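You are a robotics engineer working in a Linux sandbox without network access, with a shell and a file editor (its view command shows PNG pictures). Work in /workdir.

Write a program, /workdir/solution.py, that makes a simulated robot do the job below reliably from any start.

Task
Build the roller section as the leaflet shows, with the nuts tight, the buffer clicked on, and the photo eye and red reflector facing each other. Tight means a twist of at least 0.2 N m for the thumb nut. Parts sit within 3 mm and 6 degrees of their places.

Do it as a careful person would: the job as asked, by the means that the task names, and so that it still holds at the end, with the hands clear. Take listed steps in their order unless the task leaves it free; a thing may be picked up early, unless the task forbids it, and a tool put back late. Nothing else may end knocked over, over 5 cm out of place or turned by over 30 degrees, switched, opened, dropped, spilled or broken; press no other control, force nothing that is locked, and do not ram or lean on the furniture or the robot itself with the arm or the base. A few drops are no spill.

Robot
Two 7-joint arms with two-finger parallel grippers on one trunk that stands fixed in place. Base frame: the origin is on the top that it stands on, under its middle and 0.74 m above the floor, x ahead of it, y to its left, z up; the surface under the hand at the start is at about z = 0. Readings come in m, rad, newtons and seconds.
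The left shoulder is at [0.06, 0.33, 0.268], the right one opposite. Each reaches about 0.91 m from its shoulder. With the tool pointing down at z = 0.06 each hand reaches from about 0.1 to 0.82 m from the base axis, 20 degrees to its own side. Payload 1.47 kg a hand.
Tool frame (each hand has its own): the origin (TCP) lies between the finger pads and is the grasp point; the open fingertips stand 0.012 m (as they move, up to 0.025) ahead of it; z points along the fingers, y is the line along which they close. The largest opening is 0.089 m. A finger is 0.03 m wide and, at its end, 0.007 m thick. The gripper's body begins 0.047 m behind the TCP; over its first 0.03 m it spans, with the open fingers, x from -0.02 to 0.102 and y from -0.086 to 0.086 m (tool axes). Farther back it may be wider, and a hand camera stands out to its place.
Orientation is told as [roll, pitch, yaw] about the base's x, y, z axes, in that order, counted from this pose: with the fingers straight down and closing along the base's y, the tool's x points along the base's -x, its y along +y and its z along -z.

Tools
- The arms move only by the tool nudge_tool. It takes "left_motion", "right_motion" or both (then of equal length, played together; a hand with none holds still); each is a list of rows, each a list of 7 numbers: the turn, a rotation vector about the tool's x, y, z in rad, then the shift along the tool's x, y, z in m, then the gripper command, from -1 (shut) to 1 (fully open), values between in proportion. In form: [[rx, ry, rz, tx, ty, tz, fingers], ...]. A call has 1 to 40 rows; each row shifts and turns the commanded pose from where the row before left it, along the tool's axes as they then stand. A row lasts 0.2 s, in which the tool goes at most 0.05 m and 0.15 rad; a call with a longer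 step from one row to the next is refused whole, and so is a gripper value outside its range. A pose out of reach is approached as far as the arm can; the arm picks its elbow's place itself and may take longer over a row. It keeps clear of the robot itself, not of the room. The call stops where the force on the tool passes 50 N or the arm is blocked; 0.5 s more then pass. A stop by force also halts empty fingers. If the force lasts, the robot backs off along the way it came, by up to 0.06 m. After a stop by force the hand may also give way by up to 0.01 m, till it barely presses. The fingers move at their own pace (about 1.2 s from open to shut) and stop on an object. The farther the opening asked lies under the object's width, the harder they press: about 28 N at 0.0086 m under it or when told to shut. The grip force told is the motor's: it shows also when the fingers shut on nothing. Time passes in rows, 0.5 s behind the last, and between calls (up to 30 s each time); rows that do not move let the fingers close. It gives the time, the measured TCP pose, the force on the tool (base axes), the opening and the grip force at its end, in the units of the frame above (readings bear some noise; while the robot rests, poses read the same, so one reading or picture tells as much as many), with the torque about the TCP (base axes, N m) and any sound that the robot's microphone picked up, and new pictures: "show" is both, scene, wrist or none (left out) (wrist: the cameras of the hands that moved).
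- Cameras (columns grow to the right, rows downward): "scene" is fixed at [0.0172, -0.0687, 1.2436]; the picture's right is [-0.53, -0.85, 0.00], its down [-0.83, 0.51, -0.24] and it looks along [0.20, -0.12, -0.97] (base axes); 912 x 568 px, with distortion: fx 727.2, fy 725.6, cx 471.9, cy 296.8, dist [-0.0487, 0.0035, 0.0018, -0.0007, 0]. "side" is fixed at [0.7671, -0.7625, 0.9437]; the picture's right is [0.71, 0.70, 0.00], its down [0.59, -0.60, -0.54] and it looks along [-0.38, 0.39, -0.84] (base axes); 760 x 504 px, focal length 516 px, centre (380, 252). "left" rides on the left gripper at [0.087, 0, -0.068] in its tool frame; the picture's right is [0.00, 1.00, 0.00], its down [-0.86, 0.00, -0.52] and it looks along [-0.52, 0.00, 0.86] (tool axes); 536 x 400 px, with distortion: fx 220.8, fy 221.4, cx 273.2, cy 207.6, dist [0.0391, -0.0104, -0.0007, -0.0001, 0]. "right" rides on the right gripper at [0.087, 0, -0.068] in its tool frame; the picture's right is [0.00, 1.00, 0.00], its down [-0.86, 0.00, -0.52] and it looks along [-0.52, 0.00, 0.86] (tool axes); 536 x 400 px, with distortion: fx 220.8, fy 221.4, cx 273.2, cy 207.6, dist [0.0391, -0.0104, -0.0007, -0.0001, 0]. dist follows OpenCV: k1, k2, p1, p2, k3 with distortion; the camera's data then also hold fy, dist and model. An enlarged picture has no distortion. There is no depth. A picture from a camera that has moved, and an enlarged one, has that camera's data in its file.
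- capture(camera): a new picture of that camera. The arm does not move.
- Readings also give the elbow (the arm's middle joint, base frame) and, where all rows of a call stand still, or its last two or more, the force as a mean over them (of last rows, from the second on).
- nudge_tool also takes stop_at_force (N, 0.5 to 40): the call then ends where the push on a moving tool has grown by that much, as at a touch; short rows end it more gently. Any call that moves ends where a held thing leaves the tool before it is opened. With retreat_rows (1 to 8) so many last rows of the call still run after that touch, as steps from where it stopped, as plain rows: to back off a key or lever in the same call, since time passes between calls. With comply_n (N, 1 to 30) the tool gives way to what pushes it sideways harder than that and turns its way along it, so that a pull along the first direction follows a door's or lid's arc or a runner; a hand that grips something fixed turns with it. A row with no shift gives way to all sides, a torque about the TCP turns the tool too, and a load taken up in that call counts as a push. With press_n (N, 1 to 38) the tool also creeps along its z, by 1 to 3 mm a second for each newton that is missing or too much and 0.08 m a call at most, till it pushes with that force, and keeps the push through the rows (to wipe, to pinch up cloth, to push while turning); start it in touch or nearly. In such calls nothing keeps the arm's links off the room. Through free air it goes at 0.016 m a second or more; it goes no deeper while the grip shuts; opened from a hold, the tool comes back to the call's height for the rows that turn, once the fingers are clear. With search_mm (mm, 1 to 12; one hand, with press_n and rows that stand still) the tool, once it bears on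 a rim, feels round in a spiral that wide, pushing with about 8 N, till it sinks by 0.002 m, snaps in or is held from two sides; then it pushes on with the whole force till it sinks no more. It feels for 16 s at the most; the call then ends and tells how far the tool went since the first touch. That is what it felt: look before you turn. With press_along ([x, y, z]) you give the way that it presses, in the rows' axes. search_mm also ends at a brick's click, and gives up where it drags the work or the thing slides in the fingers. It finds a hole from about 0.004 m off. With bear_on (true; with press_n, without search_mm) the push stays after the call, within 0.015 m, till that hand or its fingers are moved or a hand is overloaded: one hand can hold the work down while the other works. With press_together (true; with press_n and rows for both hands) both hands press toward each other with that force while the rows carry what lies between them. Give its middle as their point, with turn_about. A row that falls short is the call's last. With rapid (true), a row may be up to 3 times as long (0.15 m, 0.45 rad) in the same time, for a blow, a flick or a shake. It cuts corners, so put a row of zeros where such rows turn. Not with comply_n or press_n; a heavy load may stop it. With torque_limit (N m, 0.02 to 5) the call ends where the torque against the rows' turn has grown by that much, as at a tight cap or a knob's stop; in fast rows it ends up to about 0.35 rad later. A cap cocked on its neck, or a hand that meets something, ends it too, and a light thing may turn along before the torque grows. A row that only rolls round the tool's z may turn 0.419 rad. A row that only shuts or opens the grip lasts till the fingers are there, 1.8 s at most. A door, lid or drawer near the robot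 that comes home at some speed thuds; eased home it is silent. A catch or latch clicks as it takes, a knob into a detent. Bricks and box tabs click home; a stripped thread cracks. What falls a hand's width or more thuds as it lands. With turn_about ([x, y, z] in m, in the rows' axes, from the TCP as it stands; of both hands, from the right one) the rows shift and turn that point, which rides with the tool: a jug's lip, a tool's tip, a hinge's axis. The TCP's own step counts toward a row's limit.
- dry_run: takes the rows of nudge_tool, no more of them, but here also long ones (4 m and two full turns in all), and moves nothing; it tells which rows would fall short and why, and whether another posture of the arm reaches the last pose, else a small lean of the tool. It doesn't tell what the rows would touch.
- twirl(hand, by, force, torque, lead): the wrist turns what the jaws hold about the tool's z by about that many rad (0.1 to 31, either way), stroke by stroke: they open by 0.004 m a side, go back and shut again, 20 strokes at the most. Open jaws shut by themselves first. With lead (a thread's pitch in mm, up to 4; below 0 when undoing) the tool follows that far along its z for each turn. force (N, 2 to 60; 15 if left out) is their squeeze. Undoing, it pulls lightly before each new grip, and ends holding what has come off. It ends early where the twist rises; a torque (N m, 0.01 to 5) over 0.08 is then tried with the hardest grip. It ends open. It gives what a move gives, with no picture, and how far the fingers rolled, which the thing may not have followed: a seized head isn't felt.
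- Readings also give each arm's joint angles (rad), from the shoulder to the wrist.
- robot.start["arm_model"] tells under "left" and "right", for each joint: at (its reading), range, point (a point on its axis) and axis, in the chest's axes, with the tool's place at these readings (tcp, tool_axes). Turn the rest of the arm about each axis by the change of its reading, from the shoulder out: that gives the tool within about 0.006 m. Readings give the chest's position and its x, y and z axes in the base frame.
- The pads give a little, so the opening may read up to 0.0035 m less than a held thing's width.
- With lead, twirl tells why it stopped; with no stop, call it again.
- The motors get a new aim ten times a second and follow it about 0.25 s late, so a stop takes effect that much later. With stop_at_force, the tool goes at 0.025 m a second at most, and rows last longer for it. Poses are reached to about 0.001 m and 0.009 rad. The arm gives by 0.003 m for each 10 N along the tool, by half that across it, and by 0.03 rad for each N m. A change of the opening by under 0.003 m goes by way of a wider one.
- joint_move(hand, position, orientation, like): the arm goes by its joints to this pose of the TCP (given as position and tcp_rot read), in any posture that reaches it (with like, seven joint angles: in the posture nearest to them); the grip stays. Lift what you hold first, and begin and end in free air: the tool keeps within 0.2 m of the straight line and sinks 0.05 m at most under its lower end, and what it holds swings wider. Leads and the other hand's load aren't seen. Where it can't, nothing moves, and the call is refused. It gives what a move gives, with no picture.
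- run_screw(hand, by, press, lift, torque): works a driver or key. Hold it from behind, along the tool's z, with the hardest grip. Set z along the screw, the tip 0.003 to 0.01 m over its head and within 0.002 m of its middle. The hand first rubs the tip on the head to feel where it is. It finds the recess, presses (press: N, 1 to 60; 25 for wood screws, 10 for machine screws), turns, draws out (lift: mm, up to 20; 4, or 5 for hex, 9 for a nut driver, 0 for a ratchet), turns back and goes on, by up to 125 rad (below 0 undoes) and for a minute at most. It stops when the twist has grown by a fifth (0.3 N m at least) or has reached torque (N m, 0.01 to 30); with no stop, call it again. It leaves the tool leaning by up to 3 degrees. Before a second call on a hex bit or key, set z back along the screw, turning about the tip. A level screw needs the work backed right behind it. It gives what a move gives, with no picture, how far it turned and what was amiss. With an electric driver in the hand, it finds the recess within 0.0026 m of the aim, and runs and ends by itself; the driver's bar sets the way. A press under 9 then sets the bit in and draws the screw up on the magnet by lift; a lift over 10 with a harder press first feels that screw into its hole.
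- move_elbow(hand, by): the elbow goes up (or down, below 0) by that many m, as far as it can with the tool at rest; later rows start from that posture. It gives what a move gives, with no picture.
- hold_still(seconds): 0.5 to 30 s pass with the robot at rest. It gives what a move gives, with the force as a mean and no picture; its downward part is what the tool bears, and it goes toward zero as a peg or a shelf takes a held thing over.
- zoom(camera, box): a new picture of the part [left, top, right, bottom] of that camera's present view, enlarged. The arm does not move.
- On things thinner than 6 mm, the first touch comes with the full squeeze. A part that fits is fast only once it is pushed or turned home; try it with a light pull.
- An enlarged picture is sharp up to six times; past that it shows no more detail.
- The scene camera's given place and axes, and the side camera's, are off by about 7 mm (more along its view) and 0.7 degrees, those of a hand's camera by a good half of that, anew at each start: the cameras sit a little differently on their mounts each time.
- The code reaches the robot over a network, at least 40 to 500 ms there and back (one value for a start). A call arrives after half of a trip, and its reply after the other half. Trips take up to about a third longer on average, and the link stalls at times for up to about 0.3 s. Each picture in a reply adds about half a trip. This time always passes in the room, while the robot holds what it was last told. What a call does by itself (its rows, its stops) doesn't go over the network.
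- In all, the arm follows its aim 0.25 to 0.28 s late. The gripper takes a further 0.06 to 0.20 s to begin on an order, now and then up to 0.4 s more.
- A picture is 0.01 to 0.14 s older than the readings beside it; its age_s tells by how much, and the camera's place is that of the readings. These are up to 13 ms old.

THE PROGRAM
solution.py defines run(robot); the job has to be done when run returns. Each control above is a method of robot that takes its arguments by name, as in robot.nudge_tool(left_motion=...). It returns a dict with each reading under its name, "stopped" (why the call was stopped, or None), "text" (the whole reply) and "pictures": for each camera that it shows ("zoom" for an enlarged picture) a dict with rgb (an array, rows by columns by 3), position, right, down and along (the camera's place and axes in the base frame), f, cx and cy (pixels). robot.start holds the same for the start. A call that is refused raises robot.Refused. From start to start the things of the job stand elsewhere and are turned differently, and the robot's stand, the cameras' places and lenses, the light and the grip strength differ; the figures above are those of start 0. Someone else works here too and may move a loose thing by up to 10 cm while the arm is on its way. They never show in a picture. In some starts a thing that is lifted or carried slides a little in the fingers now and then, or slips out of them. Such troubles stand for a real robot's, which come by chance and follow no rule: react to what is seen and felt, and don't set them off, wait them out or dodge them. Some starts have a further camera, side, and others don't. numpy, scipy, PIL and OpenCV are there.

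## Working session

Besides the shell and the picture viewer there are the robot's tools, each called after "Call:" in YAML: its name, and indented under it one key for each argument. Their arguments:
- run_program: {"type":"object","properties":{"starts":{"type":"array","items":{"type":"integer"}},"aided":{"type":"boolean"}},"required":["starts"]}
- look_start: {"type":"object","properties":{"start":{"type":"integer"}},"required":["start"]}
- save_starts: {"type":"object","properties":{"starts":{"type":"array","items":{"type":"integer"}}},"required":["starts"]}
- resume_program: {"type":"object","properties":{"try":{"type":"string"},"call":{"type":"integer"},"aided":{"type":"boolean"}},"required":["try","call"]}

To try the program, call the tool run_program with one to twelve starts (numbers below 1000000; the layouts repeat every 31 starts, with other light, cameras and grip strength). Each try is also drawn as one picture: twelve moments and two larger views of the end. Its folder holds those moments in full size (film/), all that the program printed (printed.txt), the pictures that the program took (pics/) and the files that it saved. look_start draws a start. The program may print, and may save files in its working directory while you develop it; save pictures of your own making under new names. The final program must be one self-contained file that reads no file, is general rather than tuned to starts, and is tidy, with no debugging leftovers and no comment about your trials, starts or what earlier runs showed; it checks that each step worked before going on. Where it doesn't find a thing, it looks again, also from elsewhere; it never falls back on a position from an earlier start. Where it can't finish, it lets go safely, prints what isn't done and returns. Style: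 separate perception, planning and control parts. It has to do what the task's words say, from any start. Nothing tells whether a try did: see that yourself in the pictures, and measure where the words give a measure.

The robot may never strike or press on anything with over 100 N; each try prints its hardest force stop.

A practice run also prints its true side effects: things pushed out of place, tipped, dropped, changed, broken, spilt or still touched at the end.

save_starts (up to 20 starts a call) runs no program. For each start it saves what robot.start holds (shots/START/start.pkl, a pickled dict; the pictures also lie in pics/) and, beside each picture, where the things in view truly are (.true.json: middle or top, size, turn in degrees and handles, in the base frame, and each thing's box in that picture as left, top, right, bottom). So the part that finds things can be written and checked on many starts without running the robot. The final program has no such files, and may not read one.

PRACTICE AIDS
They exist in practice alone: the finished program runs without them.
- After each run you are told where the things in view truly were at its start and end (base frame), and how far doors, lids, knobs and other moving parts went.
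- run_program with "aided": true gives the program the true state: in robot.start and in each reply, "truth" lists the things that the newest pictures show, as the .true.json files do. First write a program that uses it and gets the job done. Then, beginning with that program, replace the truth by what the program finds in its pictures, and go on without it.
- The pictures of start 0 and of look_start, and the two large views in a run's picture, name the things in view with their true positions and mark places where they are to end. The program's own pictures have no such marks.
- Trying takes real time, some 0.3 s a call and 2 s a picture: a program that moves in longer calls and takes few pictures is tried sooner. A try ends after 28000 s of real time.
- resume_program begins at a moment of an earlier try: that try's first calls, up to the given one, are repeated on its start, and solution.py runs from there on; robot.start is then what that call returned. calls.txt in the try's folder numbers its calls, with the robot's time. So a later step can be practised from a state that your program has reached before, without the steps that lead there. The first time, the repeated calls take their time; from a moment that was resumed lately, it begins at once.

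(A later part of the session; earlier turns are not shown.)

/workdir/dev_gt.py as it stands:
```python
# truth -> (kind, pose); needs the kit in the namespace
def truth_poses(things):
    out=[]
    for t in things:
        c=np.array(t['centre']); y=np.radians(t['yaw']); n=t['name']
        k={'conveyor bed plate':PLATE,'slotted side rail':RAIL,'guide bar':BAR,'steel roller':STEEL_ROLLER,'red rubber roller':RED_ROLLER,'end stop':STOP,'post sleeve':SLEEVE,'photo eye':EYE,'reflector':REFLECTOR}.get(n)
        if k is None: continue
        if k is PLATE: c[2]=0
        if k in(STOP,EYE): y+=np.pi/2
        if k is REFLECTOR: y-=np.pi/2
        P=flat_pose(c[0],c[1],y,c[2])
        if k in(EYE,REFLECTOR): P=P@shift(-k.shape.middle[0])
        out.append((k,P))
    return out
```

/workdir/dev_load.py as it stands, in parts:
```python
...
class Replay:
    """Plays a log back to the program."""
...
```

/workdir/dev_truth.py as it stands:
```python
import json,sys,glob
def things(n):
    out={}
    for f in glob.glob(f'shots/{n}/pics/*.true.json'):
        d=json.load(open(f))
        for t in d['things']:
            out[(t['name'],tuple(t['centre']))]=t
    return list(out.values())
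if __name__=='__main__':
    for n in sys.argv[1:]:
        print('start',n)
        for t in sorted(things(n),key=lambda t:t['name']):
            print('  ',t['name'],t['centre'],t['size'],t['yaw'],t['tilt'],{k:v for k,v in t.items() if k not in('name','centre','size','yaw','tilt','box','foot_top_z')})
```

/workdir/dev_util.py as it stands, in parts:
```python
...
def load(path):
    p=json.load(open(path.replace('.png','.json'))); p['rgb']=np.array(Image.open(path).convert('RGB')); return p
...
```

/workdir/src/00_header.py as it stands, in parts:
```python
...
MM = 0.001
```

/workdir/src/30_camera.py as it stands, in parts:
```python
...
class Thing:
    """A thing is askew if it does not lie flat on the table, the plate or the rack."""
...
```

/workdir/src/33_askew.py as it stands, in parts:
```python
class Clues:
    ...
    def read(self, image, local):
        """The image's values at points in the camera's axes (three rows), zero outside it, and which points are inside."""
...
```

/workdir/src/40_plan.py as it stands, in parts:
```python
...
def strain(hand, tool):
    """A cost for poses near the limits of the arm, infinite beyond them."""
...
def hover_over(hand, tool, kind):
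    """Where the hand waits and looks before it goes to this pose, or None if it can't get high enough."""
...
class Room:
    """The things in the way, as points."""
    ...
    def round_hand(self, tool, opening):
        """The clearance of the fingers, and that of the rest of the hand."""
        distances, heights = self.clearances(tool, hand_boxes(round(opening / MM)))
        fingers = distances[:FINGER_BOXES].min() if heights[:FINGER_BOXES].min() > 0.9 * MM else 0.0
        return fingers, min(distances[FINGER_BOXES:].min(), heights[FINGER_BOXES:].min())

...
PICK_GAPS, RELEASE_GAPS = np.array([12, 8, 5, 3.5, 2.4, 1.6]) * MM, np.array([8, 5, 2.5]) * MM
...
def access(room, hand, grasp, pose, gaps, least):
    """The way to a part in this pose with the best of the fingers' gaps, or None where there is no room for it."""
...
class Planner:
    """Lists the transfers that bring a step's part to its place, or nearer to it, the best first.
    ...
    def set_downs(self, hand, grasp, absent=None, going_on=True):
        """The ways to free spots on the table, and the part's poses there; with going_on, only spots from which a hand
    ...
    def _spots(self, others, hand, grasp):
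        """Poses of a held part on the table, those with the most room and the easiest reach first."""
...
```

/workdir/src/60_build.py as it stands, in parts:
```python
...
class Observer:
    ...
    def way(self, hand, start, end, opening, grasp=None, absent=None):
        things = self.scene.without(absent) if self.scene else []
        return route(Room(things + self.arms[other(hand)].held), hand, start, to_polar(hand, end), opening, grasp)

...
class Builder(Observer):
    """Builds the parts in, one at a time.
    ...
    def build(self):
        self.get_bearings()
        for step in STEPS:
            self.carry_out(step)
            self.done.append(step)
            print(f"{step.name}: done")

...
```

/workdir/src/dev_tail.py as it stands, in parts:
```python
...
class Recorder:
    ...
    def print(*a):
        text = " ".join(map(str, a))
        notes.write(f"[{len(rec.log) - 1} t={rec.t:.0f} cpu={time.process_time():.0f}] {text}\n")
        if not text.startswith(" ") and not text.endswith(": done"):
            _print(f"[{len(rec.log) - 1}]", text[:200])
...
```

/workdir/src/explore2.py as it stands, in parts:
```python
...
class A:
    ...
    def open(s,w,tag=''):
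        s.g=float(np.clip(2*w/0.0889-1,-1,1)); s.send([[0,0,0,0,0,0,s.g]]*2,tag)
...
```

View /tmp/s.png

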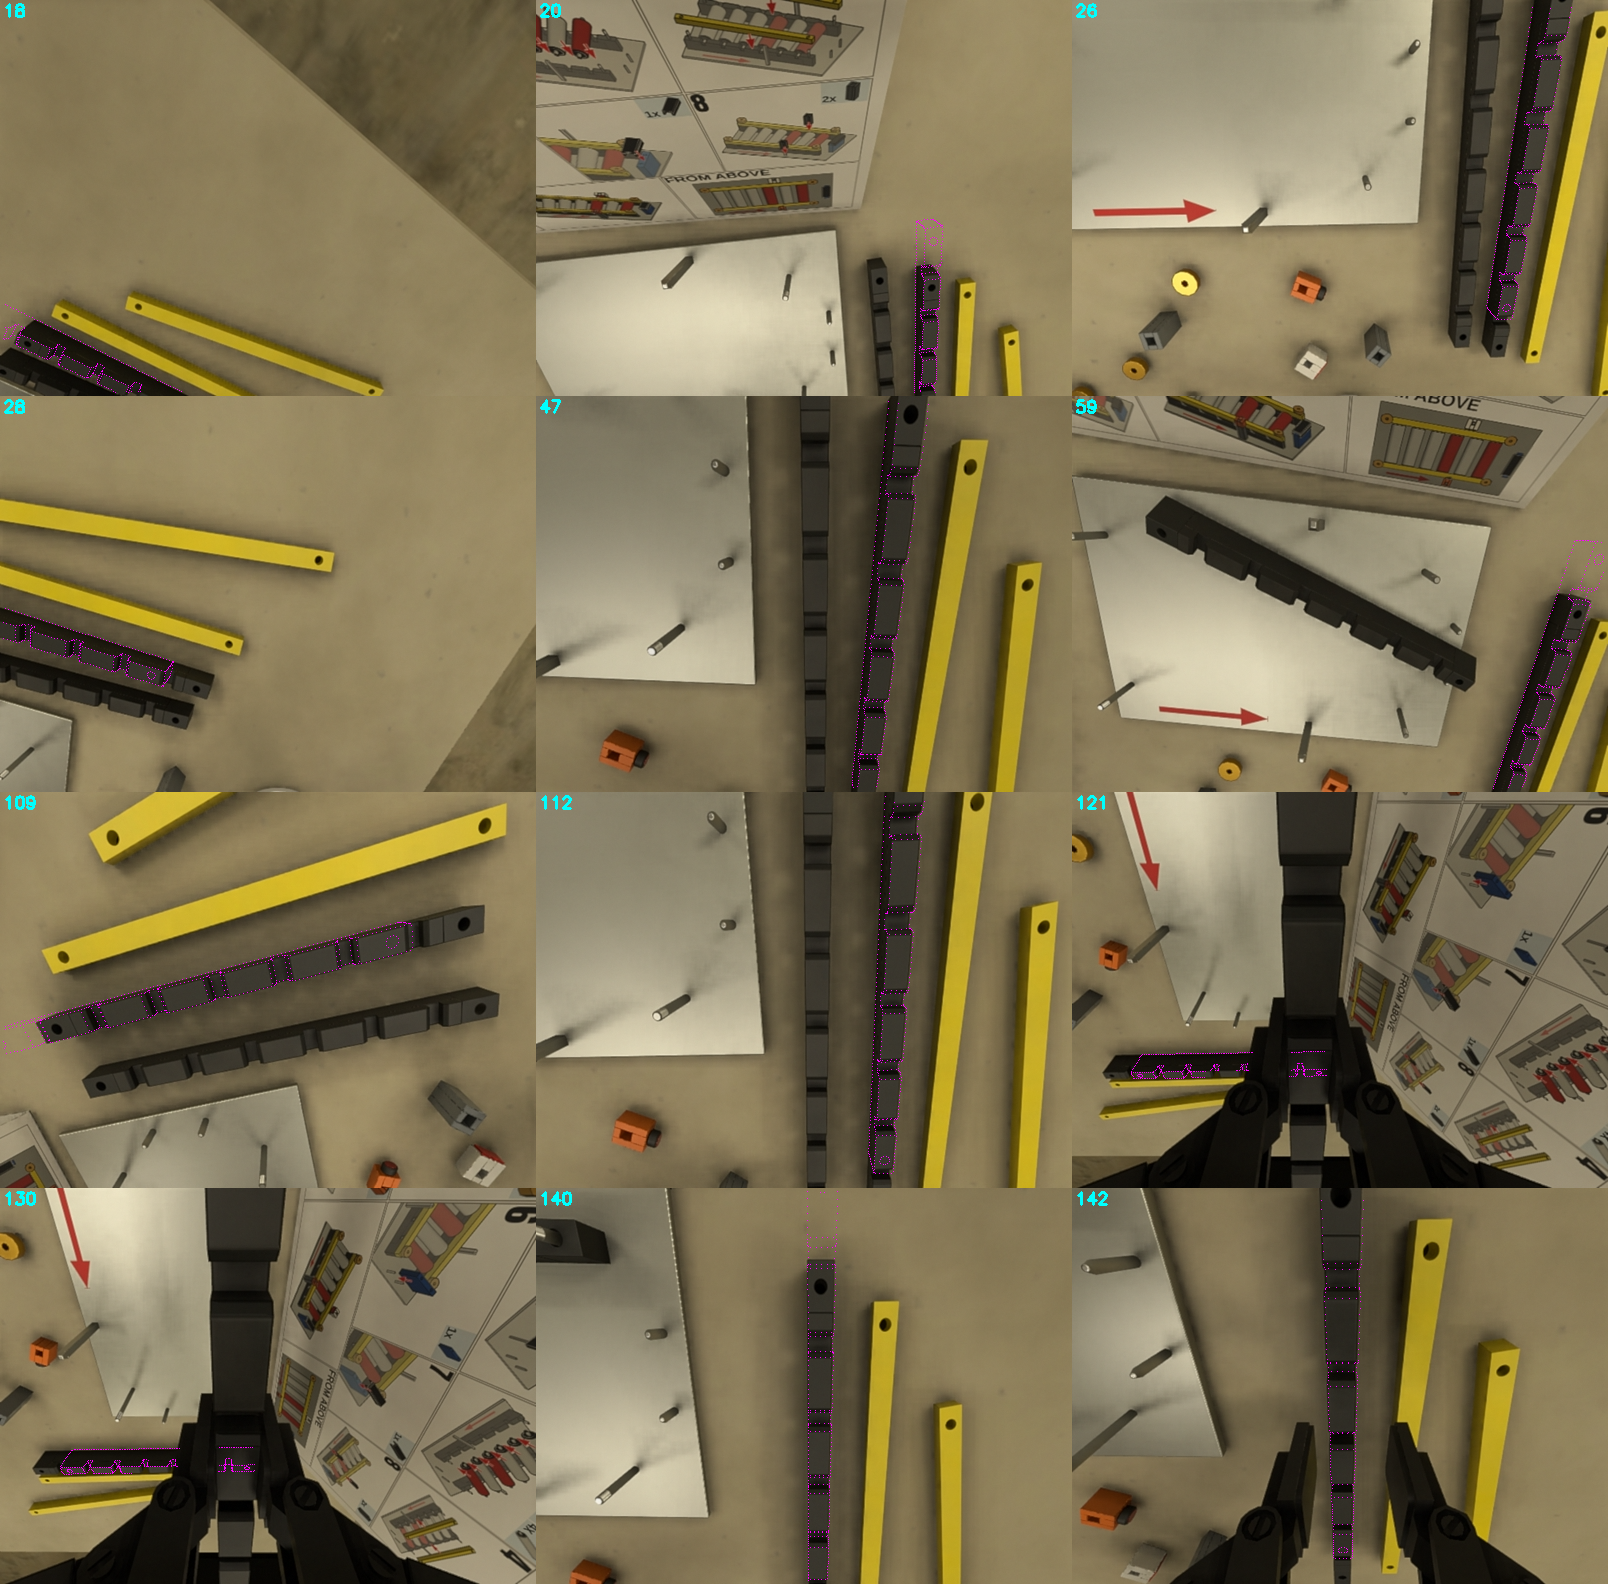

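```bash
cd /workdir && cat > dev_tt.py <<'E'
import pickle,glob,sys
log=pickle.load(open(glob.glob('/workdir/runs/'+sys.argv[1])[0]+'/log.pkl','rb'))
last=None
for i in range(int(sys.argv[2]),int(sys.argv[3])+1):
    e=log[i]; ts=[(t['centre'],t['yaw'],t['tilt'],t['foot_top_z']) for t in e[2].get('truth') or [] if sys.argv[4] in t['name']]
    if ts and ts!=last: print(i,e[0][:5],[t for t in ts if not last or t not in last]); last=ts
E
python3 dev_tt.py 019_start21 160 172 red; grep -n "seat red roller 7" runs/019_*/notes.txt; python3 dev_tt.py 019_start21 100 160 steel
```

```text
160 nudge [([0.589, 0.233, 0.016], 64.0, 0, [0.0, 0.032]), ([0.425, 0.184, 0.154], -90.0, 9, [0.136, 0.173])]
161 nudge [([0.444, -0.101, 0.157], 2.0, 9, [0.139, 0.176])]
162 zoom [([0.444, -0.101, 0.157], 2.0, 9, [0.139, 0.175])]
164 nudge [([0.445, -0.101, 0.069], 2.0, 9, [0.05, 0.087])]
165 nudge [([0.445, -0.102, 0.068], 2.0, 9, [0.05, 0.086])]
166 nudge [([0.445, -0.102, 0.044], 2.0, 9, [0.026, 0.063])]
167 nudge [([0.443, -0.1, 0.038], 2.0, 10, [0.019, 0.056])]
168 nudge [([0.443, -0.1, 0.038], 2.0, 9, [0.02, 0.056])]
169 nudge [([0.444, -0.095, 0.045], 6.0, 39, [0.016, 0.074])]
runs/019_start27/notes.txt:61:[218 t=511 cpu=88]   seat red roller 7.0 -0.4 aside 3.6 [2.7 0. ] 
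100 nudge [([0.241, 0.182, 0.022], -90.0, 3, [0.005, 0.039]), ([0.442, 0.035, 0.069], -178.0, 5, [0.051, 0.086]), ([0.474, 0.182, 0.022], -90.0, 3, [0.005, 0.039]), ([0.288, 0.182, 0.022], -90.0, 3, [0.005, 0.039])]
101 nudge [([0.442, 0.036, 0.067], -178.0, 5, [0.049, 0.085])]
102 nudge [([0.44, 0.036, 0.067], -178.0, 5, [0.049, 0.085])]
103 nudge [([0.44, 0.036, 0.067], -178.0, 5, [0.05, 0.085])]
104 nudge [([0.441, 0.035, 0.067], -178.0, 5, [0.049, 0.084])]
105 nudge [([0.441, 0.035, 0.038], -178.0, 5, [0.021, 0.055])]
106 nudge [([0.441, 0.035, 0.038], -178.0, 9, [0.02, 0.056])]
118 nudge [([0.473, 0.182, 0.022], -90.0, 3, [0.005, 0.039])]
119 nudge [([0.474, 0.179, 0.157], -90.0, 3, [0.14, 0.174])]
120 nudge [([0.444, -0.012, 0.157], 1.0, 3, [0.14, 0.174])]
123 nudge [([0.44, -0.009, 0.068], 2.0, 3, [0.051, 0.085])]
124 nudge [([0.443, -0.01, 0.067], 2.0, 3, [0.05, 0.084])]
126 nudge [([0.443, -0.009, 0.068], 2.0, 3, [0.051, 0.085])]
127 nudge [([0.442, -0.01, 0.068], 2.0, 3, [0.051, 0.085])]
128 nudge [([0.442, -0.011, 0.038], 2.0, 3, [0.021, 0.055])]
129 nudge [([0.441, 0.036, 0.038], -178.0, 10, [0.019, 0.057]), ([0.442, -0.01, 0.038], 2.0, 9, [0.02, 0.056])]
130 nudge [([0.44, 0.037, 0.038], -178.0, 45, [0.015, 0.061]), ([0.442, -0.009, 0.038], 2.0, 9, [0.02, 0.056])]
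139 nudge [([0.24, 0.181, 0.022], -90.0, 9, [0.004, 0.04])]
140 nudge [([0.287, 0.182, 0.022], -90.0, 3, [0.005, 0.039])]
141 nudge [([0.286, 0.183, 0.158], -90.0, 3, [0.141, 0.175])]
142 nudge [([0.443, -0.057, 0.151], 2.0, 7, [0.133, 0.169])]
145 nudge [([0.444, -0.058, 0.068], 2.0, 7, [0.05, 0.086])]
146 nudge [([0.445, -0.055, 0.066], 2.0, 7, [0.048, 0.084])]
147 nudge [([0.444, -0.056, 0.066], 2.0, 7, [0.048, 0.084])]
148 nudge [([0.445, -0.056, 0.038], 2.0, 7, [0.02, 0.056])]
149 nudge [([0.442, -0.009, 0.038], 2.0, 10, [0.019, 0.057]), ([0.445, -0.056, 0.038], 2.0, 9, [0.02, 0.056])]
150 nudge [([0.441, -0.009, 0.038], 2.0, 27, [0.016, 0.059]), ([0.445, -0.055, 0.038], 2.0, 9, [0.02, 0.056])]
```

```bash
cd /workdir && cat > /tmp/b.py <<'E'
exec(open('/workdir/dev_load.py').read())
run=sys.argv[1]
r=Replay(run); b=Builder(r)
orig=Builder.choose_spot
def cs(self,step):
    arm=self.arm; planner=Planner(self.scene,step,arm.hand)
    print('hold',np.round(arm.load.hold,3),'rest',np.round(arm.load.rest,2), 'polar',arm.polar)
    spots=planner._spots(self.scene.things,arm.hand,arm.load); print('spots',len(spots))
    for target in spots[:10]:
        room=Room(self.scene.things+[Thing(arm.load.kind,target)]); tool=target@arm.load.hold
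        print(np.round(target[:3,3],3),strain(arm.hand,tool),hover_over(arm.hand,tool,arm.load.kind) is not None,room.round_hand(tool,arm.load.width+0.005), access(room,arm.hand,arm.load,target,RELEASE_GAPS,2*MM) is not None)
    for put,target in itertools.islice(planner.set_downs(arm.hand,arm.load,going_on=False),5):
        print('way',self.way(arm.hand,arm.polar,put.hover,arm.opening,arm.load) is not None)
    raise SystemExit
Builder.choose_spot=cs
_p=print
def print(*a):
    if not str(a[0]).startswith('  '): _p(*a)
b.build()
E
(./py /tmp/b.py 019_start21 > /tmp/b21.txt 2>&1 &) ; ./py /tmp/b.py 019_start22 2>&1 | tail -30; sleep 5; tail -30 /tmp/b21.txt
```

```text
side rail 1: the side rail has slipped out of the fingers
a post sleeve is no longer where it was
side rail 1: done
side rail 2: the side rail does not go into its place
hold [[ 0.66  0.    0.75 -0.01]
 [ 0.   -1.    0.    0.  ]
 [ 0.75  0.   -0.66  0.01]
 [ 0.    0.    0.    1.  ]] rest [[ 1.   -0.03  0.    0.  ]
 [ 0.03  1.   -0.    0.  ]
 [-0.    0.    1.    0.  ]
 [ 0.    0.    0.    1.  ]] polar [ 0.34  0.38  0.25  1.17  0.64 -0.25]
spots 18
[ 0.42 -0.48  0.02] 0.16130492982964217 True (0.0, np.float64(0.0012767093049547637)) False
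[ 0.46 -0.48  0.02] 0.0035035230328999134 False (0.0, np.float64(0.0012767093049548747)) False
[0.2  0.2  0.02] 0.013783015246270125 True (0.0, np.float64(0.0)) False
[ 0.38 -0.44  0.02] 0.5721577307162343 False (0.0, np.float64(0.0012767093049548192)) False
[0.36 0.22 0.02] 0.1090559878940395 True (0.0, np.float64(0.0)) False
[ 0.28 -0.5   0.02] 1.07579779352399 True (0.0, np.float64(0.0012767093049547082)) False
[0.54 0.14 0.02] 0.041125780885473785 True (0.0, np.float64(0.0)) False
[ 0.26 -0.48  0.02] 0.31621585542026304 True (0.0, np.float64(0.0012767093049548053)) False
[0.56 0.16 0.02] 0.08094577236802217 True (0.0, np.float64(0.0012767093049548053)) False
[0.36 0.32 0.02] 0.07586617175803281 True (0.0, np.float64(0.001276709304954847)) False
side rail 1: done
side rail 2: done
steel roller in slot 1: done
steel roller in slot 2: done
steel roller in slot 3: done
red roller in slot 4: the red roller is not in its place
red roller in slot 4: the left arm did not get where it should (stopped in row 3 (left hand): the force on the tool passed its limit at 52 N (the readings are from after the stop); the commanded pose is now the measured one)
hold [[ 0.95 -0.    0.31 -0.01]
 [ 0.   -1.    0.   -0.  ]
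 [ 0.31  0.   -0.95 -0.  ]
 [ 0.    0.    0.    1.  ]] rest [[ 0.44 -0.9   0.    0.  ]
 [ 0.9   0.44  0.    0.  ]
 [-0.   -0.    1.    0.  ]
 [ 0.    0.    0.    1.  ]] polar [ 0.58 -0.84  0.17  0.87  0.   -0.  ]
spots 49
[0.42 0.44 0.02] 0.010012420898122177 True (0.0, np.float64(0.010003762299697523)) False
[0.5  0.46 0.02] 0.01089621216845469 True (0.0, np.float64(0.010003762299697504)) False
[ 0.14 -0.18  0.02] 0.024410548247023378 True (0.0, np.float64(0.010003762299697518)) False
[0.5  0.44 0.02] 0.025323963377589954 True (0.0, np.float64(0.01000376229969754)) False
[0.42 0.44 0.02] 0.03086124588438959 True (0.0, np.float64(0.010003762299697532)) False
[0.42 0.44 0.02] 0.05081840613469693 True (0.0, np.float64(0.010003762299697478)) False
[0.5  0.44 0.02] 0.065783849857714 True (0.0, np.float64(0.010003762299697466)) False
[0.56 0.38 0.02] 0.09085378634413654 True (0.0, np.float64(0.01000376229969748)) False
[0.52 0.44 0.02] 0.10475108976068621 True (0.0, np.float64(0.01000376229969741)) False
[0.58 0.4  0.02] 0.10692801198244305 True (0.0, np.float64(0.010003762299697426)) False
```

```bash
cd /workdir; ls; wc -l src/*; cat mk; cat /tmp/watch.txt | tail -3; pgrep -af dev_watch
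```

```text
backup
dev_edit.py
dev_fallen.py
dev_fit0.py
dev_gt.py
dev_load.py
dev_names.py
dev_plan.py
dev_plate.py
dev_show.py
dev_trace.py
dev_truth.py
dev_tt.py
dev_util.py
dev_watch.sh
mk
pics
py
runs
shots
solution.py
src
start0
tr
    19 src/00_header.py
   185 src/10_geometry.py
   190 src/20_kit.py
    52 src/25_robot.py
   254 src/30_camera.py
   342 src/32_find.py
   176 src/33_askew.py
   130 src/34_scene.py
   445 src/40_plan.py
   188 src/50_arm.py
   537 src/60_build.py
   135 src/dev_tail.py
    68 src/explore2.py
    36 src/explore_base.py
  2757 total
#!/bin/sh
# ./mk            final build;  ./mk "dict(...)"  development build
cd /workdir; cat src/[0-9]*.py > solution.py
if [ -n "$1" ]; then sed "s/dict(MODE)/$1/" src/dev_tail.py >> solution.py; fi
python3 -c "import ast;ast.parse(open('solution.py').read())" && wc -l solution.py
06:49:30 avail 3608 load 1.51
06:49:40 avail 3608 load 1.28
06:49:50 avail 3608 load 1.08
9825 /bin/bash ./dev_watch.sh
```

```bash
cd /workdir; cat src/00_header.py src/10_geometry.py src/20_kit.py src/25_robot.py
```

```text
"""Builds the roller section of the leaflet with two arms.

The file has five parts: geometry, the kit (what the leaflet shows), perception, planning and control.
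Lengths are in metres and angles in radians; a pose is a 4 x 4 matrix in the robot's base frame.
"""
import contextlib
import itertools
from dataclasses import dataclass, field
from functools import cached_property, lru_cache

import cv2
import numpy as np
from scipy.ndimage import maximum_filter
from scipy.spatial import ConvexHull
from scipy.spatial.transform import Rotation

HANDS = ("left", "right")
MM = 0.001


# ======================================================================================================================
# Geometry
# ======================================================================================================================

def pose_of(position=(0.0, 0.0, 0.0), rotation=None):
    pose = np.eye(4)
    pose[:3, 3] = position
    if rotation is not None:
        pose[:3, :3] = rotation
    return pose


def shift(x=0.0, y=0.0, z=0.0):
    return pose_of((x, y, z))


def turn(x=0.0, y=0.0, z=0.0):
    """The pose that turns by this rotation vector."""
    return pose_of(rotation=cv2.Rodrigues(np.array([x, y, z], float))[0])


def flat_pose(x, y, yaw, z=0.0):
    return shift(x, y, z) @ turn(z=yaw)


def twist(values):
    """The pose for three shifts and a rotation vector."""
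    return shift(*values[:3]) @ turn(*values[3:6])


def inverse(pose):
    return pose_of(-pose[:3, :3].T @ pose[:3, 3], pose[:3, :3].T)


def moved(pose, points):
    return np.asarray(points) @ pose[:3, :3].T + pose[:3, 3]


def rotation_vector(pose):
    return Rotation.from_matrix(pose[:3, :3]).as_rotvec()


def gap(a, b):
    """Distance and angle between two poses."""
    return float(np.linalg.norm(a[:3, 3] - b[:3, 3])), float(np.linalg.norm(rotation_vector(inverse(a) @ b)))


def yaw_of(pose):
    return float(np.arctan2(pose[1, 0], pose[0, 0]))


def wrapped(angle, period=2 * np.pi):
    return (angle + period / 2) % period - period / 2


def unit(vectors):
    return vectors / np.maximum(np.linalg.norm(vectors, axis=-1, keepdims=True), 1e-12)


def swinging(direction, goal):
    """The least turn that takes one unit vector to another."""
    return turn(*unit(np.cross(direction, goal)) * np.arccos(np.clip(direction @ goal, -1.0, 1.0)))


def between(a, b, share):
    """The pose that lies this share of the straight way from a to b."""
    return pose_of(a[:3, 3] + share * (b[:3, 3] - a[:3, 3]), (a @ turn(*share * rotation_vector(inverse(a) @ b)))[:3, :3])


def spaced(a, b, step):
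    """Evenly spaced points between a and b, without the ends."""
    count = max(1, round(np.linalg.norm(b - a) / step))
    return a + (np.arange(count)[:, None] + 0.5) / count * (b - a)


class Solid:
    """A convex body. Its tint names the colour it shows; a body that is not drawn gives no edges to look for."""

    def __init__(self, points, tint=None, drawn=True):
        self.points, self.tint, self.drawn = np.asarray(points, float), tint, drawn
        self.hull = ConvexHull(self.points)
        self.planes = self.hull.equations[np.unique(self.hull.equations.round(6), axis=0, return_index=True)[1]]

    def placed(self, pose):
        return Solid(moved(pose, self.points), self.tint, self.drawn)

    def edges(self):
        """Each edge's two ends and the normals of the two faces that meet there."""
        hull = self.hull
        for face, neighbours in enumerate(hull.neighbors):
            for corner, other in enumerate(neighbours):
                first, second = hull.equations[face, :3], hull.equations[other, :3]
                if other > face and first @ second < 0.9999:
                    a, b = self.points[np.delete(hull.simplices[face], corner)]
                    yield a, b, first, second


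def box(xs, ys, zs, tint=None, drawn=True):
    """A box from three ranges in millimetres; a single number is a width about zero."""
    ranges = [(-r / 2, r / 2) if np.isscalar(r) else r for r in (xs, ys, zs)]
    return Solid(np.array(list(itertools.product(*ranges))) * MM, tint, drawn)


def ring(x, y, z, radius, sides=24, phase=0.0):
    """The corners of a level polygon, from millimetres."""
    angles = phase + np.arange(sides) * 2 * np.pi / sides
    return np.column_stack([x + radius * np.cos(angles), y + radius * np.sin(angles), np.full(sides, z)]) * MM


def lathe(x, y, profile, tint=None, sides=24, phase=0.0, drawn=True):
    """An upright convex body from (height, radius) pairs in millimetres."""
    return Solid(np.vstack([ring(x, y, z, radius, sides, phase) for z, radius in profile]), tint, drawn)


class Shape:
    """A rigid thing made of solids and flat outlines, sampled along its edges and over its faces."""

    def __init__(self, solids, outlines=(), step=2 * MM):
        self.solids = list(solids)
        self.planes = np.vstack([solid.planes for solid in self.solids])
        self.first_planes = np.cumsum([0] + [len(solid.planes) for solid in self.solids[:-1]])
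        self.corners = np.vstack([solid.points for solid in self.solids])
        self.low, self.high = self.corners.min(axis=0), self.corners.max(axis=0)
        self.middle, self.radius = (self.low + self.high) / 2, np.linalg.norm(self.high - self.low) / 2
        self._sample_edges(outlines, step)
        self._sample_faces(step)

    def _sample_edges(self, outlines, step):
        lines = [edge for solid in self.solids if solid.drawn for edge in solid.edges()]
        for corners, normal in outlines:
            lines += [(a, b, normal, normal) for a, b in zip(corners, np.roll(corners, -1, axis=0))]
        rows = [np.concatenate([point, unit(b - a), first, second])
                for a, b, first, second in lines for point in spaced(a, b, step)]
        rows = np.array(rows).reshape(-1, 12)
        points, _, first, second = np.split(rows, 4, axis=1)
        outside = self.distance(points + 0.1 * MM * (first + second)) > 0
        across = 0.1 * MM * (first - second)
        seam = outside & (np.minimum(self.distance(points + across), self.distance(points - across)) < -0.01 * MM)
        buried = self.distance(points) < -0.1 * MM
        self.edge_points, self.tangents, self.first, self.second = np.split(rows[~seam & ~buried], 4, axis=1)
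        bend = (self.first * self.second).sum(axis=1)
        self.sharp = (bend < 0.6) | (bend > 0.9999)
        self.edge_weights = np.ones(len(self.sharp))

    def _sample_faces(self, step):
        random = np.random.default_rng(0)
        points, normals, tints = [], [], []
        for solid in self.solids:
            triangles = solid.points[solid.hull.simplices]
            areas = np.linalg.norm(np.cross(triangles[:, 1] - triangles[:, 0], triangles[:, 2] - triangles[:, 0]), axis=1)
            count = int(np.clip(areas.sum() / (2 * step) ** 2, 12, 600))
            chosen = random.choice(len(areas), count, p=areas / areas.sum())
            points.append(np.einsum("nk,nkd->nd", random.dirichlet([1, 1, 1], count), triangles[chosen]))
            normals.append(solid.hull.equations[chosen, :3])
            tints += [solid.tint or ""] * count
        self.face_points, self.face_normals, self.face_tints = np.vstack(points), np.vstack(normals), np.array(tints)

    @cached_property
    def skin(self):
        """Points spread over the whole surface."""
        points = np.vstack([self.corners, self.edge_points, self.face_points])
        return points[np.unique(np.round(points / (3 * MM)), axis=0, return_index=True)[1]]

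    def _heights(self, points):
        return points @ self.planes[:, :3].T + self.planes[:, 3]

    def distance(self, points):
        """A lower bound of the points' distance, below zero inside."""
        return np.maximum.reduceat(self._heights(points), self.first_planes, axis=1).min(axis=1)

    def hides(self, points, eye, margin):
        """Which points lie behind this shape, grown by the margin, as seen from the eye."""
        sight = points - eye
        along = np.clip((sight @ (self.middle - eye)) / (sight * sight).sum(axis=1), 0.0, 1.0)
        near = np.linalg.norm(eye + along[:, None] * sight - self.middle, axis=1) < self.radius + abs(margin)
        hidden = np.zeros(len(points), bool)
        if near.any():
            at_point = self._heights(points[near]) - margin
            rate = self._heights(eye) - margin - at_point
            crossing = -at_point / np.where(np.abs(rate) < 1e-12, 1e-12, rate)
            enter = np.maximum.reduceat(np.where(rate < 0, crossing, 0.0), self.first_planes, axis=1)
            leave = np.minimum.reduceat(np.where(rate >= 0, crossing, 1.0), self.first_planes, axis=1)
            hidden[near] = (np.maximum(enter, 0.0) < np.minimum(leave, 1.0)).any(axis=1)
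        return hidden

# ======================================================================================================================
# The kit: shapes in millimetres, and the places that the leaflet gives them
# ======================================================================================================================

UP = np.array([0.0, 0.0, 1.0])
PLATE_TOP, STUD_TOP, PIN_TOP, POST_TOP = 10, 77, 41, 91
RAIL_MIDDLE, RAIL_SIDE, HOLE_REACH = -16.5, 70, 145
SLOTS = tuple(46 * (k - 2.5) for k in range(6))
STUDS = tuple((RAIL_MIDDLE + end * HOLE_REACH, side * RAIL_SIDE) for end in (-1, 1) for side in (1, -1))
POST_AT, POST_SIDE, PIN_AT, PIN_SIDE = 29.5, 98, 166.5, 25
ARROW = np.array([(-137, -99.5), (-47, -99.5), (-47, -107), (-17, -96.5), (-47, -86), (-47, -93.5), (-137, -93.5)]) * MM
ARROW_OUTLINE = [(np.array([(x, y, 10.3 * MM) for x, y in ARROW]), UP)]
SQUARE = dict(sides=4, phase=np.pi / 4)


def holes(places, radius, half_height, **polygon):
    """The mouths of upright through holes."""
    return [(ring(x, 0, side * half_height, radius, **polygon), side * UP) for x in places for side in (1, -1)]


def lying(solid):
    """An upright body laid along x."""
    return solid.placed(turn(y=np.pi / 2))


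def plate_shape():
    solids = [box(362.4, 223.4, (0, PLATE_TOP), "plain"), box((-137, -25), (-99, -94), (PLATE_TOP, 10.2), "red", False)]
    solids += [lathe(x, y, [(PLATE_TOP, 3), (STUD_TOP - 1, 3), (STUD_TOP, 2)], sides=16) for x, y in STUDS]
    for side in (1, -1):
        solids.append(lathe(PIN_AT, side * PIN_SIDE, [(PLATE_TOP, 3), (PIN_TOP - 5, 3), (PIN_TOP, 1.5)], sides=16))
        solids.append(lathe(POST_AT, side * POST_SIDE, [(PLATE_TOP, 5.66), (POST_TOP - 5, 5.66), (POST_TOP, 2.8)], **SQUARE))
    return Shape(solids, ARROW_OUTLINE, step=4 * MM)


def rail_shape():
    solids = [box(316, 16, (-18, 5), "black")]
    walls = [(-158, 0)] + [(x + side * 4.5, side) for x in SLOTS for side in (-1, 1)] + [(158, 0)]
    for ends in zip(walls[::2], walls[1::2]):
        corners = [(x + side * chamfer, y, z) for x, side in ends for z, chamfer in ((5, 0), (14, 0), (18, 2.6))
                   for y in (-8, 8)]
        solids.append(Solid(np.array(corners) * MM, "black"))
    return Shape(solids, holes((-HOLE_REACH, HOLE_REACH), 4, 18, sides=12), step=3 * MM)


def roller_shape(tint):
    """A steel roller's sides mirror the table, so they count for less than its ends and its axle."""
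    shape = Shape([lying(lathe(0, 0, [(-59.5, 14.5), (-58, 16), (58, 16), (59.5, 14.5)], tint, sides=32)),
                   lying(lathe(0, 0, [(-60, 12.8), (60, 12.8)])),
                   lying(lathe(0, 0, [(-75.6, 3.3), (-74.9, 4), (74.9, 4), (75.6, 3.3)], sides=12))], step=2.5 * MM)
    if tint == "steel":
        shape.edge_weights[np.abs(shape.edge_points[:, 0]) < 57.9 * MM] = 0.25
    return shape


def socketed(*solids):
    """A part that goes onto a post. Its off-centre hole tells its heading, so the hole's edges count for more."""
    shape = Shape(solids, holes((0,), 6.5, 11, **SQUARE), 1.5 * MM)
    shape.edge_weights[np.abs(shape.edge_points[:, :2]).max(axis=1) < 5 * MM] = 4.0
    return shape


def rack_shape():
    solids = [box(290, (y - 6, y + 6), (0, 6), "wood") for y in (-40, 40)]
    solids += [box((x - 4, x + 4), 68, (0, 6), "wood") for x in (-139, 139)]
    solids += [box((46.4 * k - 6, 46.4 * k + 6), (y - 6, y + 6), (6, 18), "wood") for k in range(-3, 4) for y in (-40, 40)]
    return Shape(solids, step=4 * MM)


BOARD = shift(z=3 * MM) @ turn(y=np.radians(-60))


def leaflet_shape():
    """The board leans back along x from its lower edge, over a flat foot."""
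    return Shape([box((0, 300), 420, (-3, 0), "plain").placed(BOARD), box((0, 200), 420, (0, 3))], step=6 * MM)


def spins(count):
    return [turn(z=2 * np.pi * k / count) for k in range(count)]


FLIP = turn(x=np.pi)
ON_SIDE, ON_END = [turn(x=np.pi / 2)], [turn(y=np.pi / 2)]


@dataclass(frozen=True, eq=False)
class Kind:
    """A sort of thing.

    spin: how many turns about its upright axis look alike; flips: whether it is the same upside down;
    fallen: how else it can lie; depth: how far the fingertips reach past its middle; offsets: where along it
    it may be gripped; enough: the share of its outline that has to be in view to know it; clarity: how plainly its
    outline shows in a picture.
    """
    name: str
    count: int
    shape: Shape
    tint: str
    spin: int = 2
    flips: bool = False
    fallen: tuple = ()
    depth: float = 0.0
    offsets: tuple = (0.0,)
    enough: float = 0.6
    clarity: float = 0.92

    @property
    def attitudes(self):
        return np.eye(4), *self.fallen

    @property
    def symmetries(self):
        return [flip @ spin for flip in (np.eye(4), FLIP)[:1 + self.flips] for spin in spins(self.spin)]


PLATE = Kind("bed plate", 1, plate_shape(), "plain", spin=1, enough=0.3)
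LEAFLET = Kind("leaflet", 1, leaflet_shape(), "plain", spin=1, enough=0.2)
RACK = Kind("roller rack", 1, rack_shape(), "wood", enough=0.3, clarity=0.7)
LONG_OFFSETS, ROLLER_OFFSETS = (0.0, 0.023, -0.023, 0.046, -0.046), (0.0, 0.014, -0.014, 0.028, -0.028)
RAIL = Kind("side rail", 2, rail_shape(), "black", fallen=(*ON_SIDE, FLIP), depth=11 * MM, offsets=LONG_OFFSETS)
BAR = Kind("guide bar", 2, Shape([box(316, 16, 18, "yellow")], holes((-HOLE_REACH, HOLE_REACH), 4, 9, sides=12), 3 * MM),
           "yellow", flips=True, fallen=(*ON_SIDE,), depth=1 * MM, offsets=LONG_OFFSETS)
STEEL_ROLLER = Kind("steel roller", 4, roller_shape("steel"), "steel", depth=11 * MM, offsets=ROLLER_OFFSETS, clarity=0.75)
HIGHLIGHT = (box(120, 18, (-4, 16), "shiny"), box(152, 6, 8, "shiny"))
RED_ROLLER = Kind("red roller", 2, roller_shape("red"), "red", depth=11 * MM, offsets=ROLLER_OFFSETS, clarity=0.85)
NUT = Kind("thumb nut", 4, Shape([lathe(0, 0, [(-2, 12.8), (8, 12.8)], "gold"), lathe(0, 0, [(-8, 7.75), (-2, 7.75)], "gold")],
                                 holes((0,), 3.3, 8, sides=12), 1.5 * MM),
           "gold", spin=12, fallen=(*ON_SIDE, FLIP, turn(x=0.87)), depth=4.5 * MM, clarity=0.8)
STOP = Kind("end stop", 1, Shape([box(84, 14, 62, "blue")], holes((-PIN_SIDE, PIN_SIDE), 4, 31, sides=12)),
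            "blue", flips=True, fallen=(*ON_SIDE, *ON_END), offsets=(0.0, 0.015, -0.015))
BUFFER = Kind("buffer", 1, Shape([box(72, 24.4, (3, 10), "black"), box(72, (7.2, 12.2), (-10, 3), "black"),
                                  box(72, (-12.2, -7.2), (-10, 3), "black")], step=1.5 * MM),
              "black", fallen=(*ON_SIDE, *ON_END, FLIP), depth=6 * MM, offsets=(0.0, 0.012, -0.012))
SLEEVE = Kind("post sleeve", 2, Shape([box(19.6, 19.6, 56, "grey")], holes((0,), 6.5, 28, **SQUARE), 1.5 * MM),
              "grey", spin=4, flips=True, fallen=(*ON_SIDE,))
EYE = Kind("photo eye", 1, socketed(box((-9.6, 16.2), 21.8, 22, "orange"), lying(lathe(0, 0, [(16.2, 8), (24.4, 8)], "black"))),
           "orange", spin=1, flips=True, fallen=(*ON_SIDE, *ON_END, turn(y=-np.pi / 2)), depth=7 * MM)
REFLECTOR = Kind("reflector", 1, socketed(box((-9.6, 16), 29.8, 22, "white"), box((16, 18.4), 26, 18, "red")),
                 "white", spin=1, flips=True, fallen=(*ON_SIDE, *ON_END, turn(y=-np.pi / 2)), depth=7 * MM)
ROLLERS, LONG_PARTS = (RED_ROLLER, STEEL_ROLLER), (RAIL, BAR)
PARTS = (RAIL, BAR, *ROLLERS, STOP, BUFFER, EYE, REFLECTOR, SLEEVE, NUT)
RACK_LEVEL, SLOT_PITCH = 6 * MM, 46.2 * MM
THREAD_LENGTH, THREAD_PITCH, COLLAR = 6 * MM, 1 * MM, 15.5 * MM


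def plainest(kind, pose):
    """The same pose of a part, told with as little tilt as its symmetry allows."""
    if kind in ROLLERS:
        return pose @ turn(x=np.arctan2(-pose[2, 1], pose[2, 2]))
    if kind is NUT and abs(pose[2, 2]) < 0.999:
        return pose @ turn(z=np.arctan2(-pose[2, 0], pose[2, 1]))
    return pose @ FLIP if kind.flips and pose[2, 2] < 0 else pose


@dataclass(frozen=True, eq=False)
class Step:
    """A part's place on the plate, and how far above that place it first meets what it goes onto."""
    name: str
    kind: Kind
    place: np.ndarray
    entry: float


def leaflet_steps():
    """The leaflet's steps in their order. The plate's x runs along its arrow, which lies on its side of negative y."""
    def steps(kind, entry, *places):
        return [Step(kind.name + (f" {number}" if len(places) > 1 else ""), kind,
                     flat_pose(x * MM, y * MM, np.radians(yaw), z * MM), entry * MM)
                for number, (x, y, z, yaw) in enumerate(places, 1)]

    rollers = [Step(f"{kind.name} in slot {number}", kind, flat_pose((RAIL_MIDDLE + slot) * MM, 0, np.pi / 2, 38 * MM), 24 * MM)
               for number, (slot, kind) in enumerate(zip(SLOTS, [STEEL_ROLLER] * 3 + [RED_ROLLER, STEEL_ROLLER, RED_ROLLER]), 1)]
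    return (*steps(RAIL, STUD_TOP - PLATE_TOP, (RAIL_MIDDLE, RAIL_SIDE, 28, 0), (RAIL_MIDDLE, -RAIL_SIDE, 28, 0)), *rollers,
            *steps(BAR, STUD_TOP - 46, (RAIL_MIDDLE, RAIL_SIDE, 55, 0), (RAIL_MIDDLE, -RAIL_SIDE, 55, 0)),
            *steps(NUT, STUD_TOP - 64, *((x, y, 72, 0) for x, y in STUDS)),
            *steps(STOP, PIN_TOP - PLATE_TOP, (PIN_AT, 0, 41, 90)), *steps(BUFFER, 12, (PIN_AT, 0, 70.2, 90)),
            *steps(SLEEVE, POST_TOP - PLATE_TOP, (POST_AT, POST_SIDE, 38, 0), (POST_AT, -POST_SIDE, 38, 0)),
            *steps(EYE, POST_TOP - 66, (POST_AT, -POST_SIDE, 77, 90)), *steps(REFLECTOR, POST_TOP - 66, (POST_AT, POST_SIDE, 77, -90)))


STEPS = leaflet_steps()


@lru_cache(maxsize=None)
def assembly_kind(steps):
    """The plate with these steps' parts on it, as one thing."""
    solids = PLATE.shape.solids + [solid.placed(step.place) for step in steps for solid in step.kind.shape.solids]
    return Kind("assembly", 1, Shape(solids, ARROW_OUTLINE, step=4 * MM), "", spin=1, enough=0.1)


# ======================================================================================================================
# The robot's body
# ======================================================================================================================

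WIDEST = 88.9 * MM
FINGERS_DOWN = np.diag([-1.0, 1.0, -1.0, 1.0])
SHOULDERS = {"left": np.array([0.06, 0.33, 0.268]), "right": np.array([0.06, -0.33, 0.268])}
OUTWARD = {"left": 1, "right": -1}
WRIST_BEHIND, WRIST_ASIDE = 0.247, 0.076
FINGER_BOXES = 4
CAMERA_MOUNT = shift(0.087, 0.0, -0.0675) @ turn(y=-0.5434) @ turn(z=np.pi / 2)


def other(hand):
    return HANDS[1 - HANDS.index(hand)]


def tip_reach(opening):
    """How far the fingertips stand ahead of the TCP."""
    return np.sqrt(0.055 ** 2 - (opening / 2 - 0.009) ** 2) - 0.030


@lru_cache(maxsize=None)
def hand_boxes(opening_mm):
    """The hand as boxes, each a lower and an upper corner in the tool's axes: the fingers first, then the rest."""
    half, tip = opening_mm / 2, tip_reach(opening_mm * MM) / MM
    side = [((-15, 15), (half, half + 11), (tip - 38, tip)), ((-15, 15), (half, half + 24), (tip - 52, tip - 38)),
            ((-18, 18), (half, 50 + 0.6 * half), (-50, tip - 52))]
    sides = [ranges for x, (y0, y1), z in side for ranges in ((x, (y0, y1), z), (x, (-y1, -y0), z))]
    body = [((-27, 27), (-60 - 0.6 * half, 60 + 0.6 * half), (-85, -47)), ((-40, 40), (-54, 54), (-170, -85)),
            ((-58, -34), (-15, 15), (-120, -80)), ((20, 113), (-20, 20), (-104, -62)), ((-46, 46), (-46, 46), (-300, -170))]
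    return np.array(sides + body).transpose(0, 2, 1) * MM


@lru_cache(maxsize=None)
def finger_shape(opening_mm):
    """The parts of the hand that its own camera sees."""
    return Shape([box(*corners.T / MM) for corners in hand_boxes(opening_mm)[:7]], step=0.05)


def stand_shape():
    solids = [lathe(0, 0, [(0, 53), (48, 53)], sides=12), lathe(0, 0, [(48, 30), (80, 30)], sides=8),
              box((-110, 76), 60, (78, 100)), lathe(-7, 0, [(100, 20), (700, 20)], sides=8)]
    for x, y, _ in np.array(list(SHOULDERS.values())) / MM:
        solids += [lathe(x, y, [(0, 66), (16, 66)], sides=12), lathe(x, y, [(16, 53), (330, 53)], sides=12)]
    return Shape(solids, step=6 * MM)


STAND = stand_shape()
SHOULDER_SWEEP = Shape([lathe(x / MM, y / MM, [(170, 115), (620, 115)], sides=12) for x, y, _ in SHOULDERS.values()], step=0.01)
```

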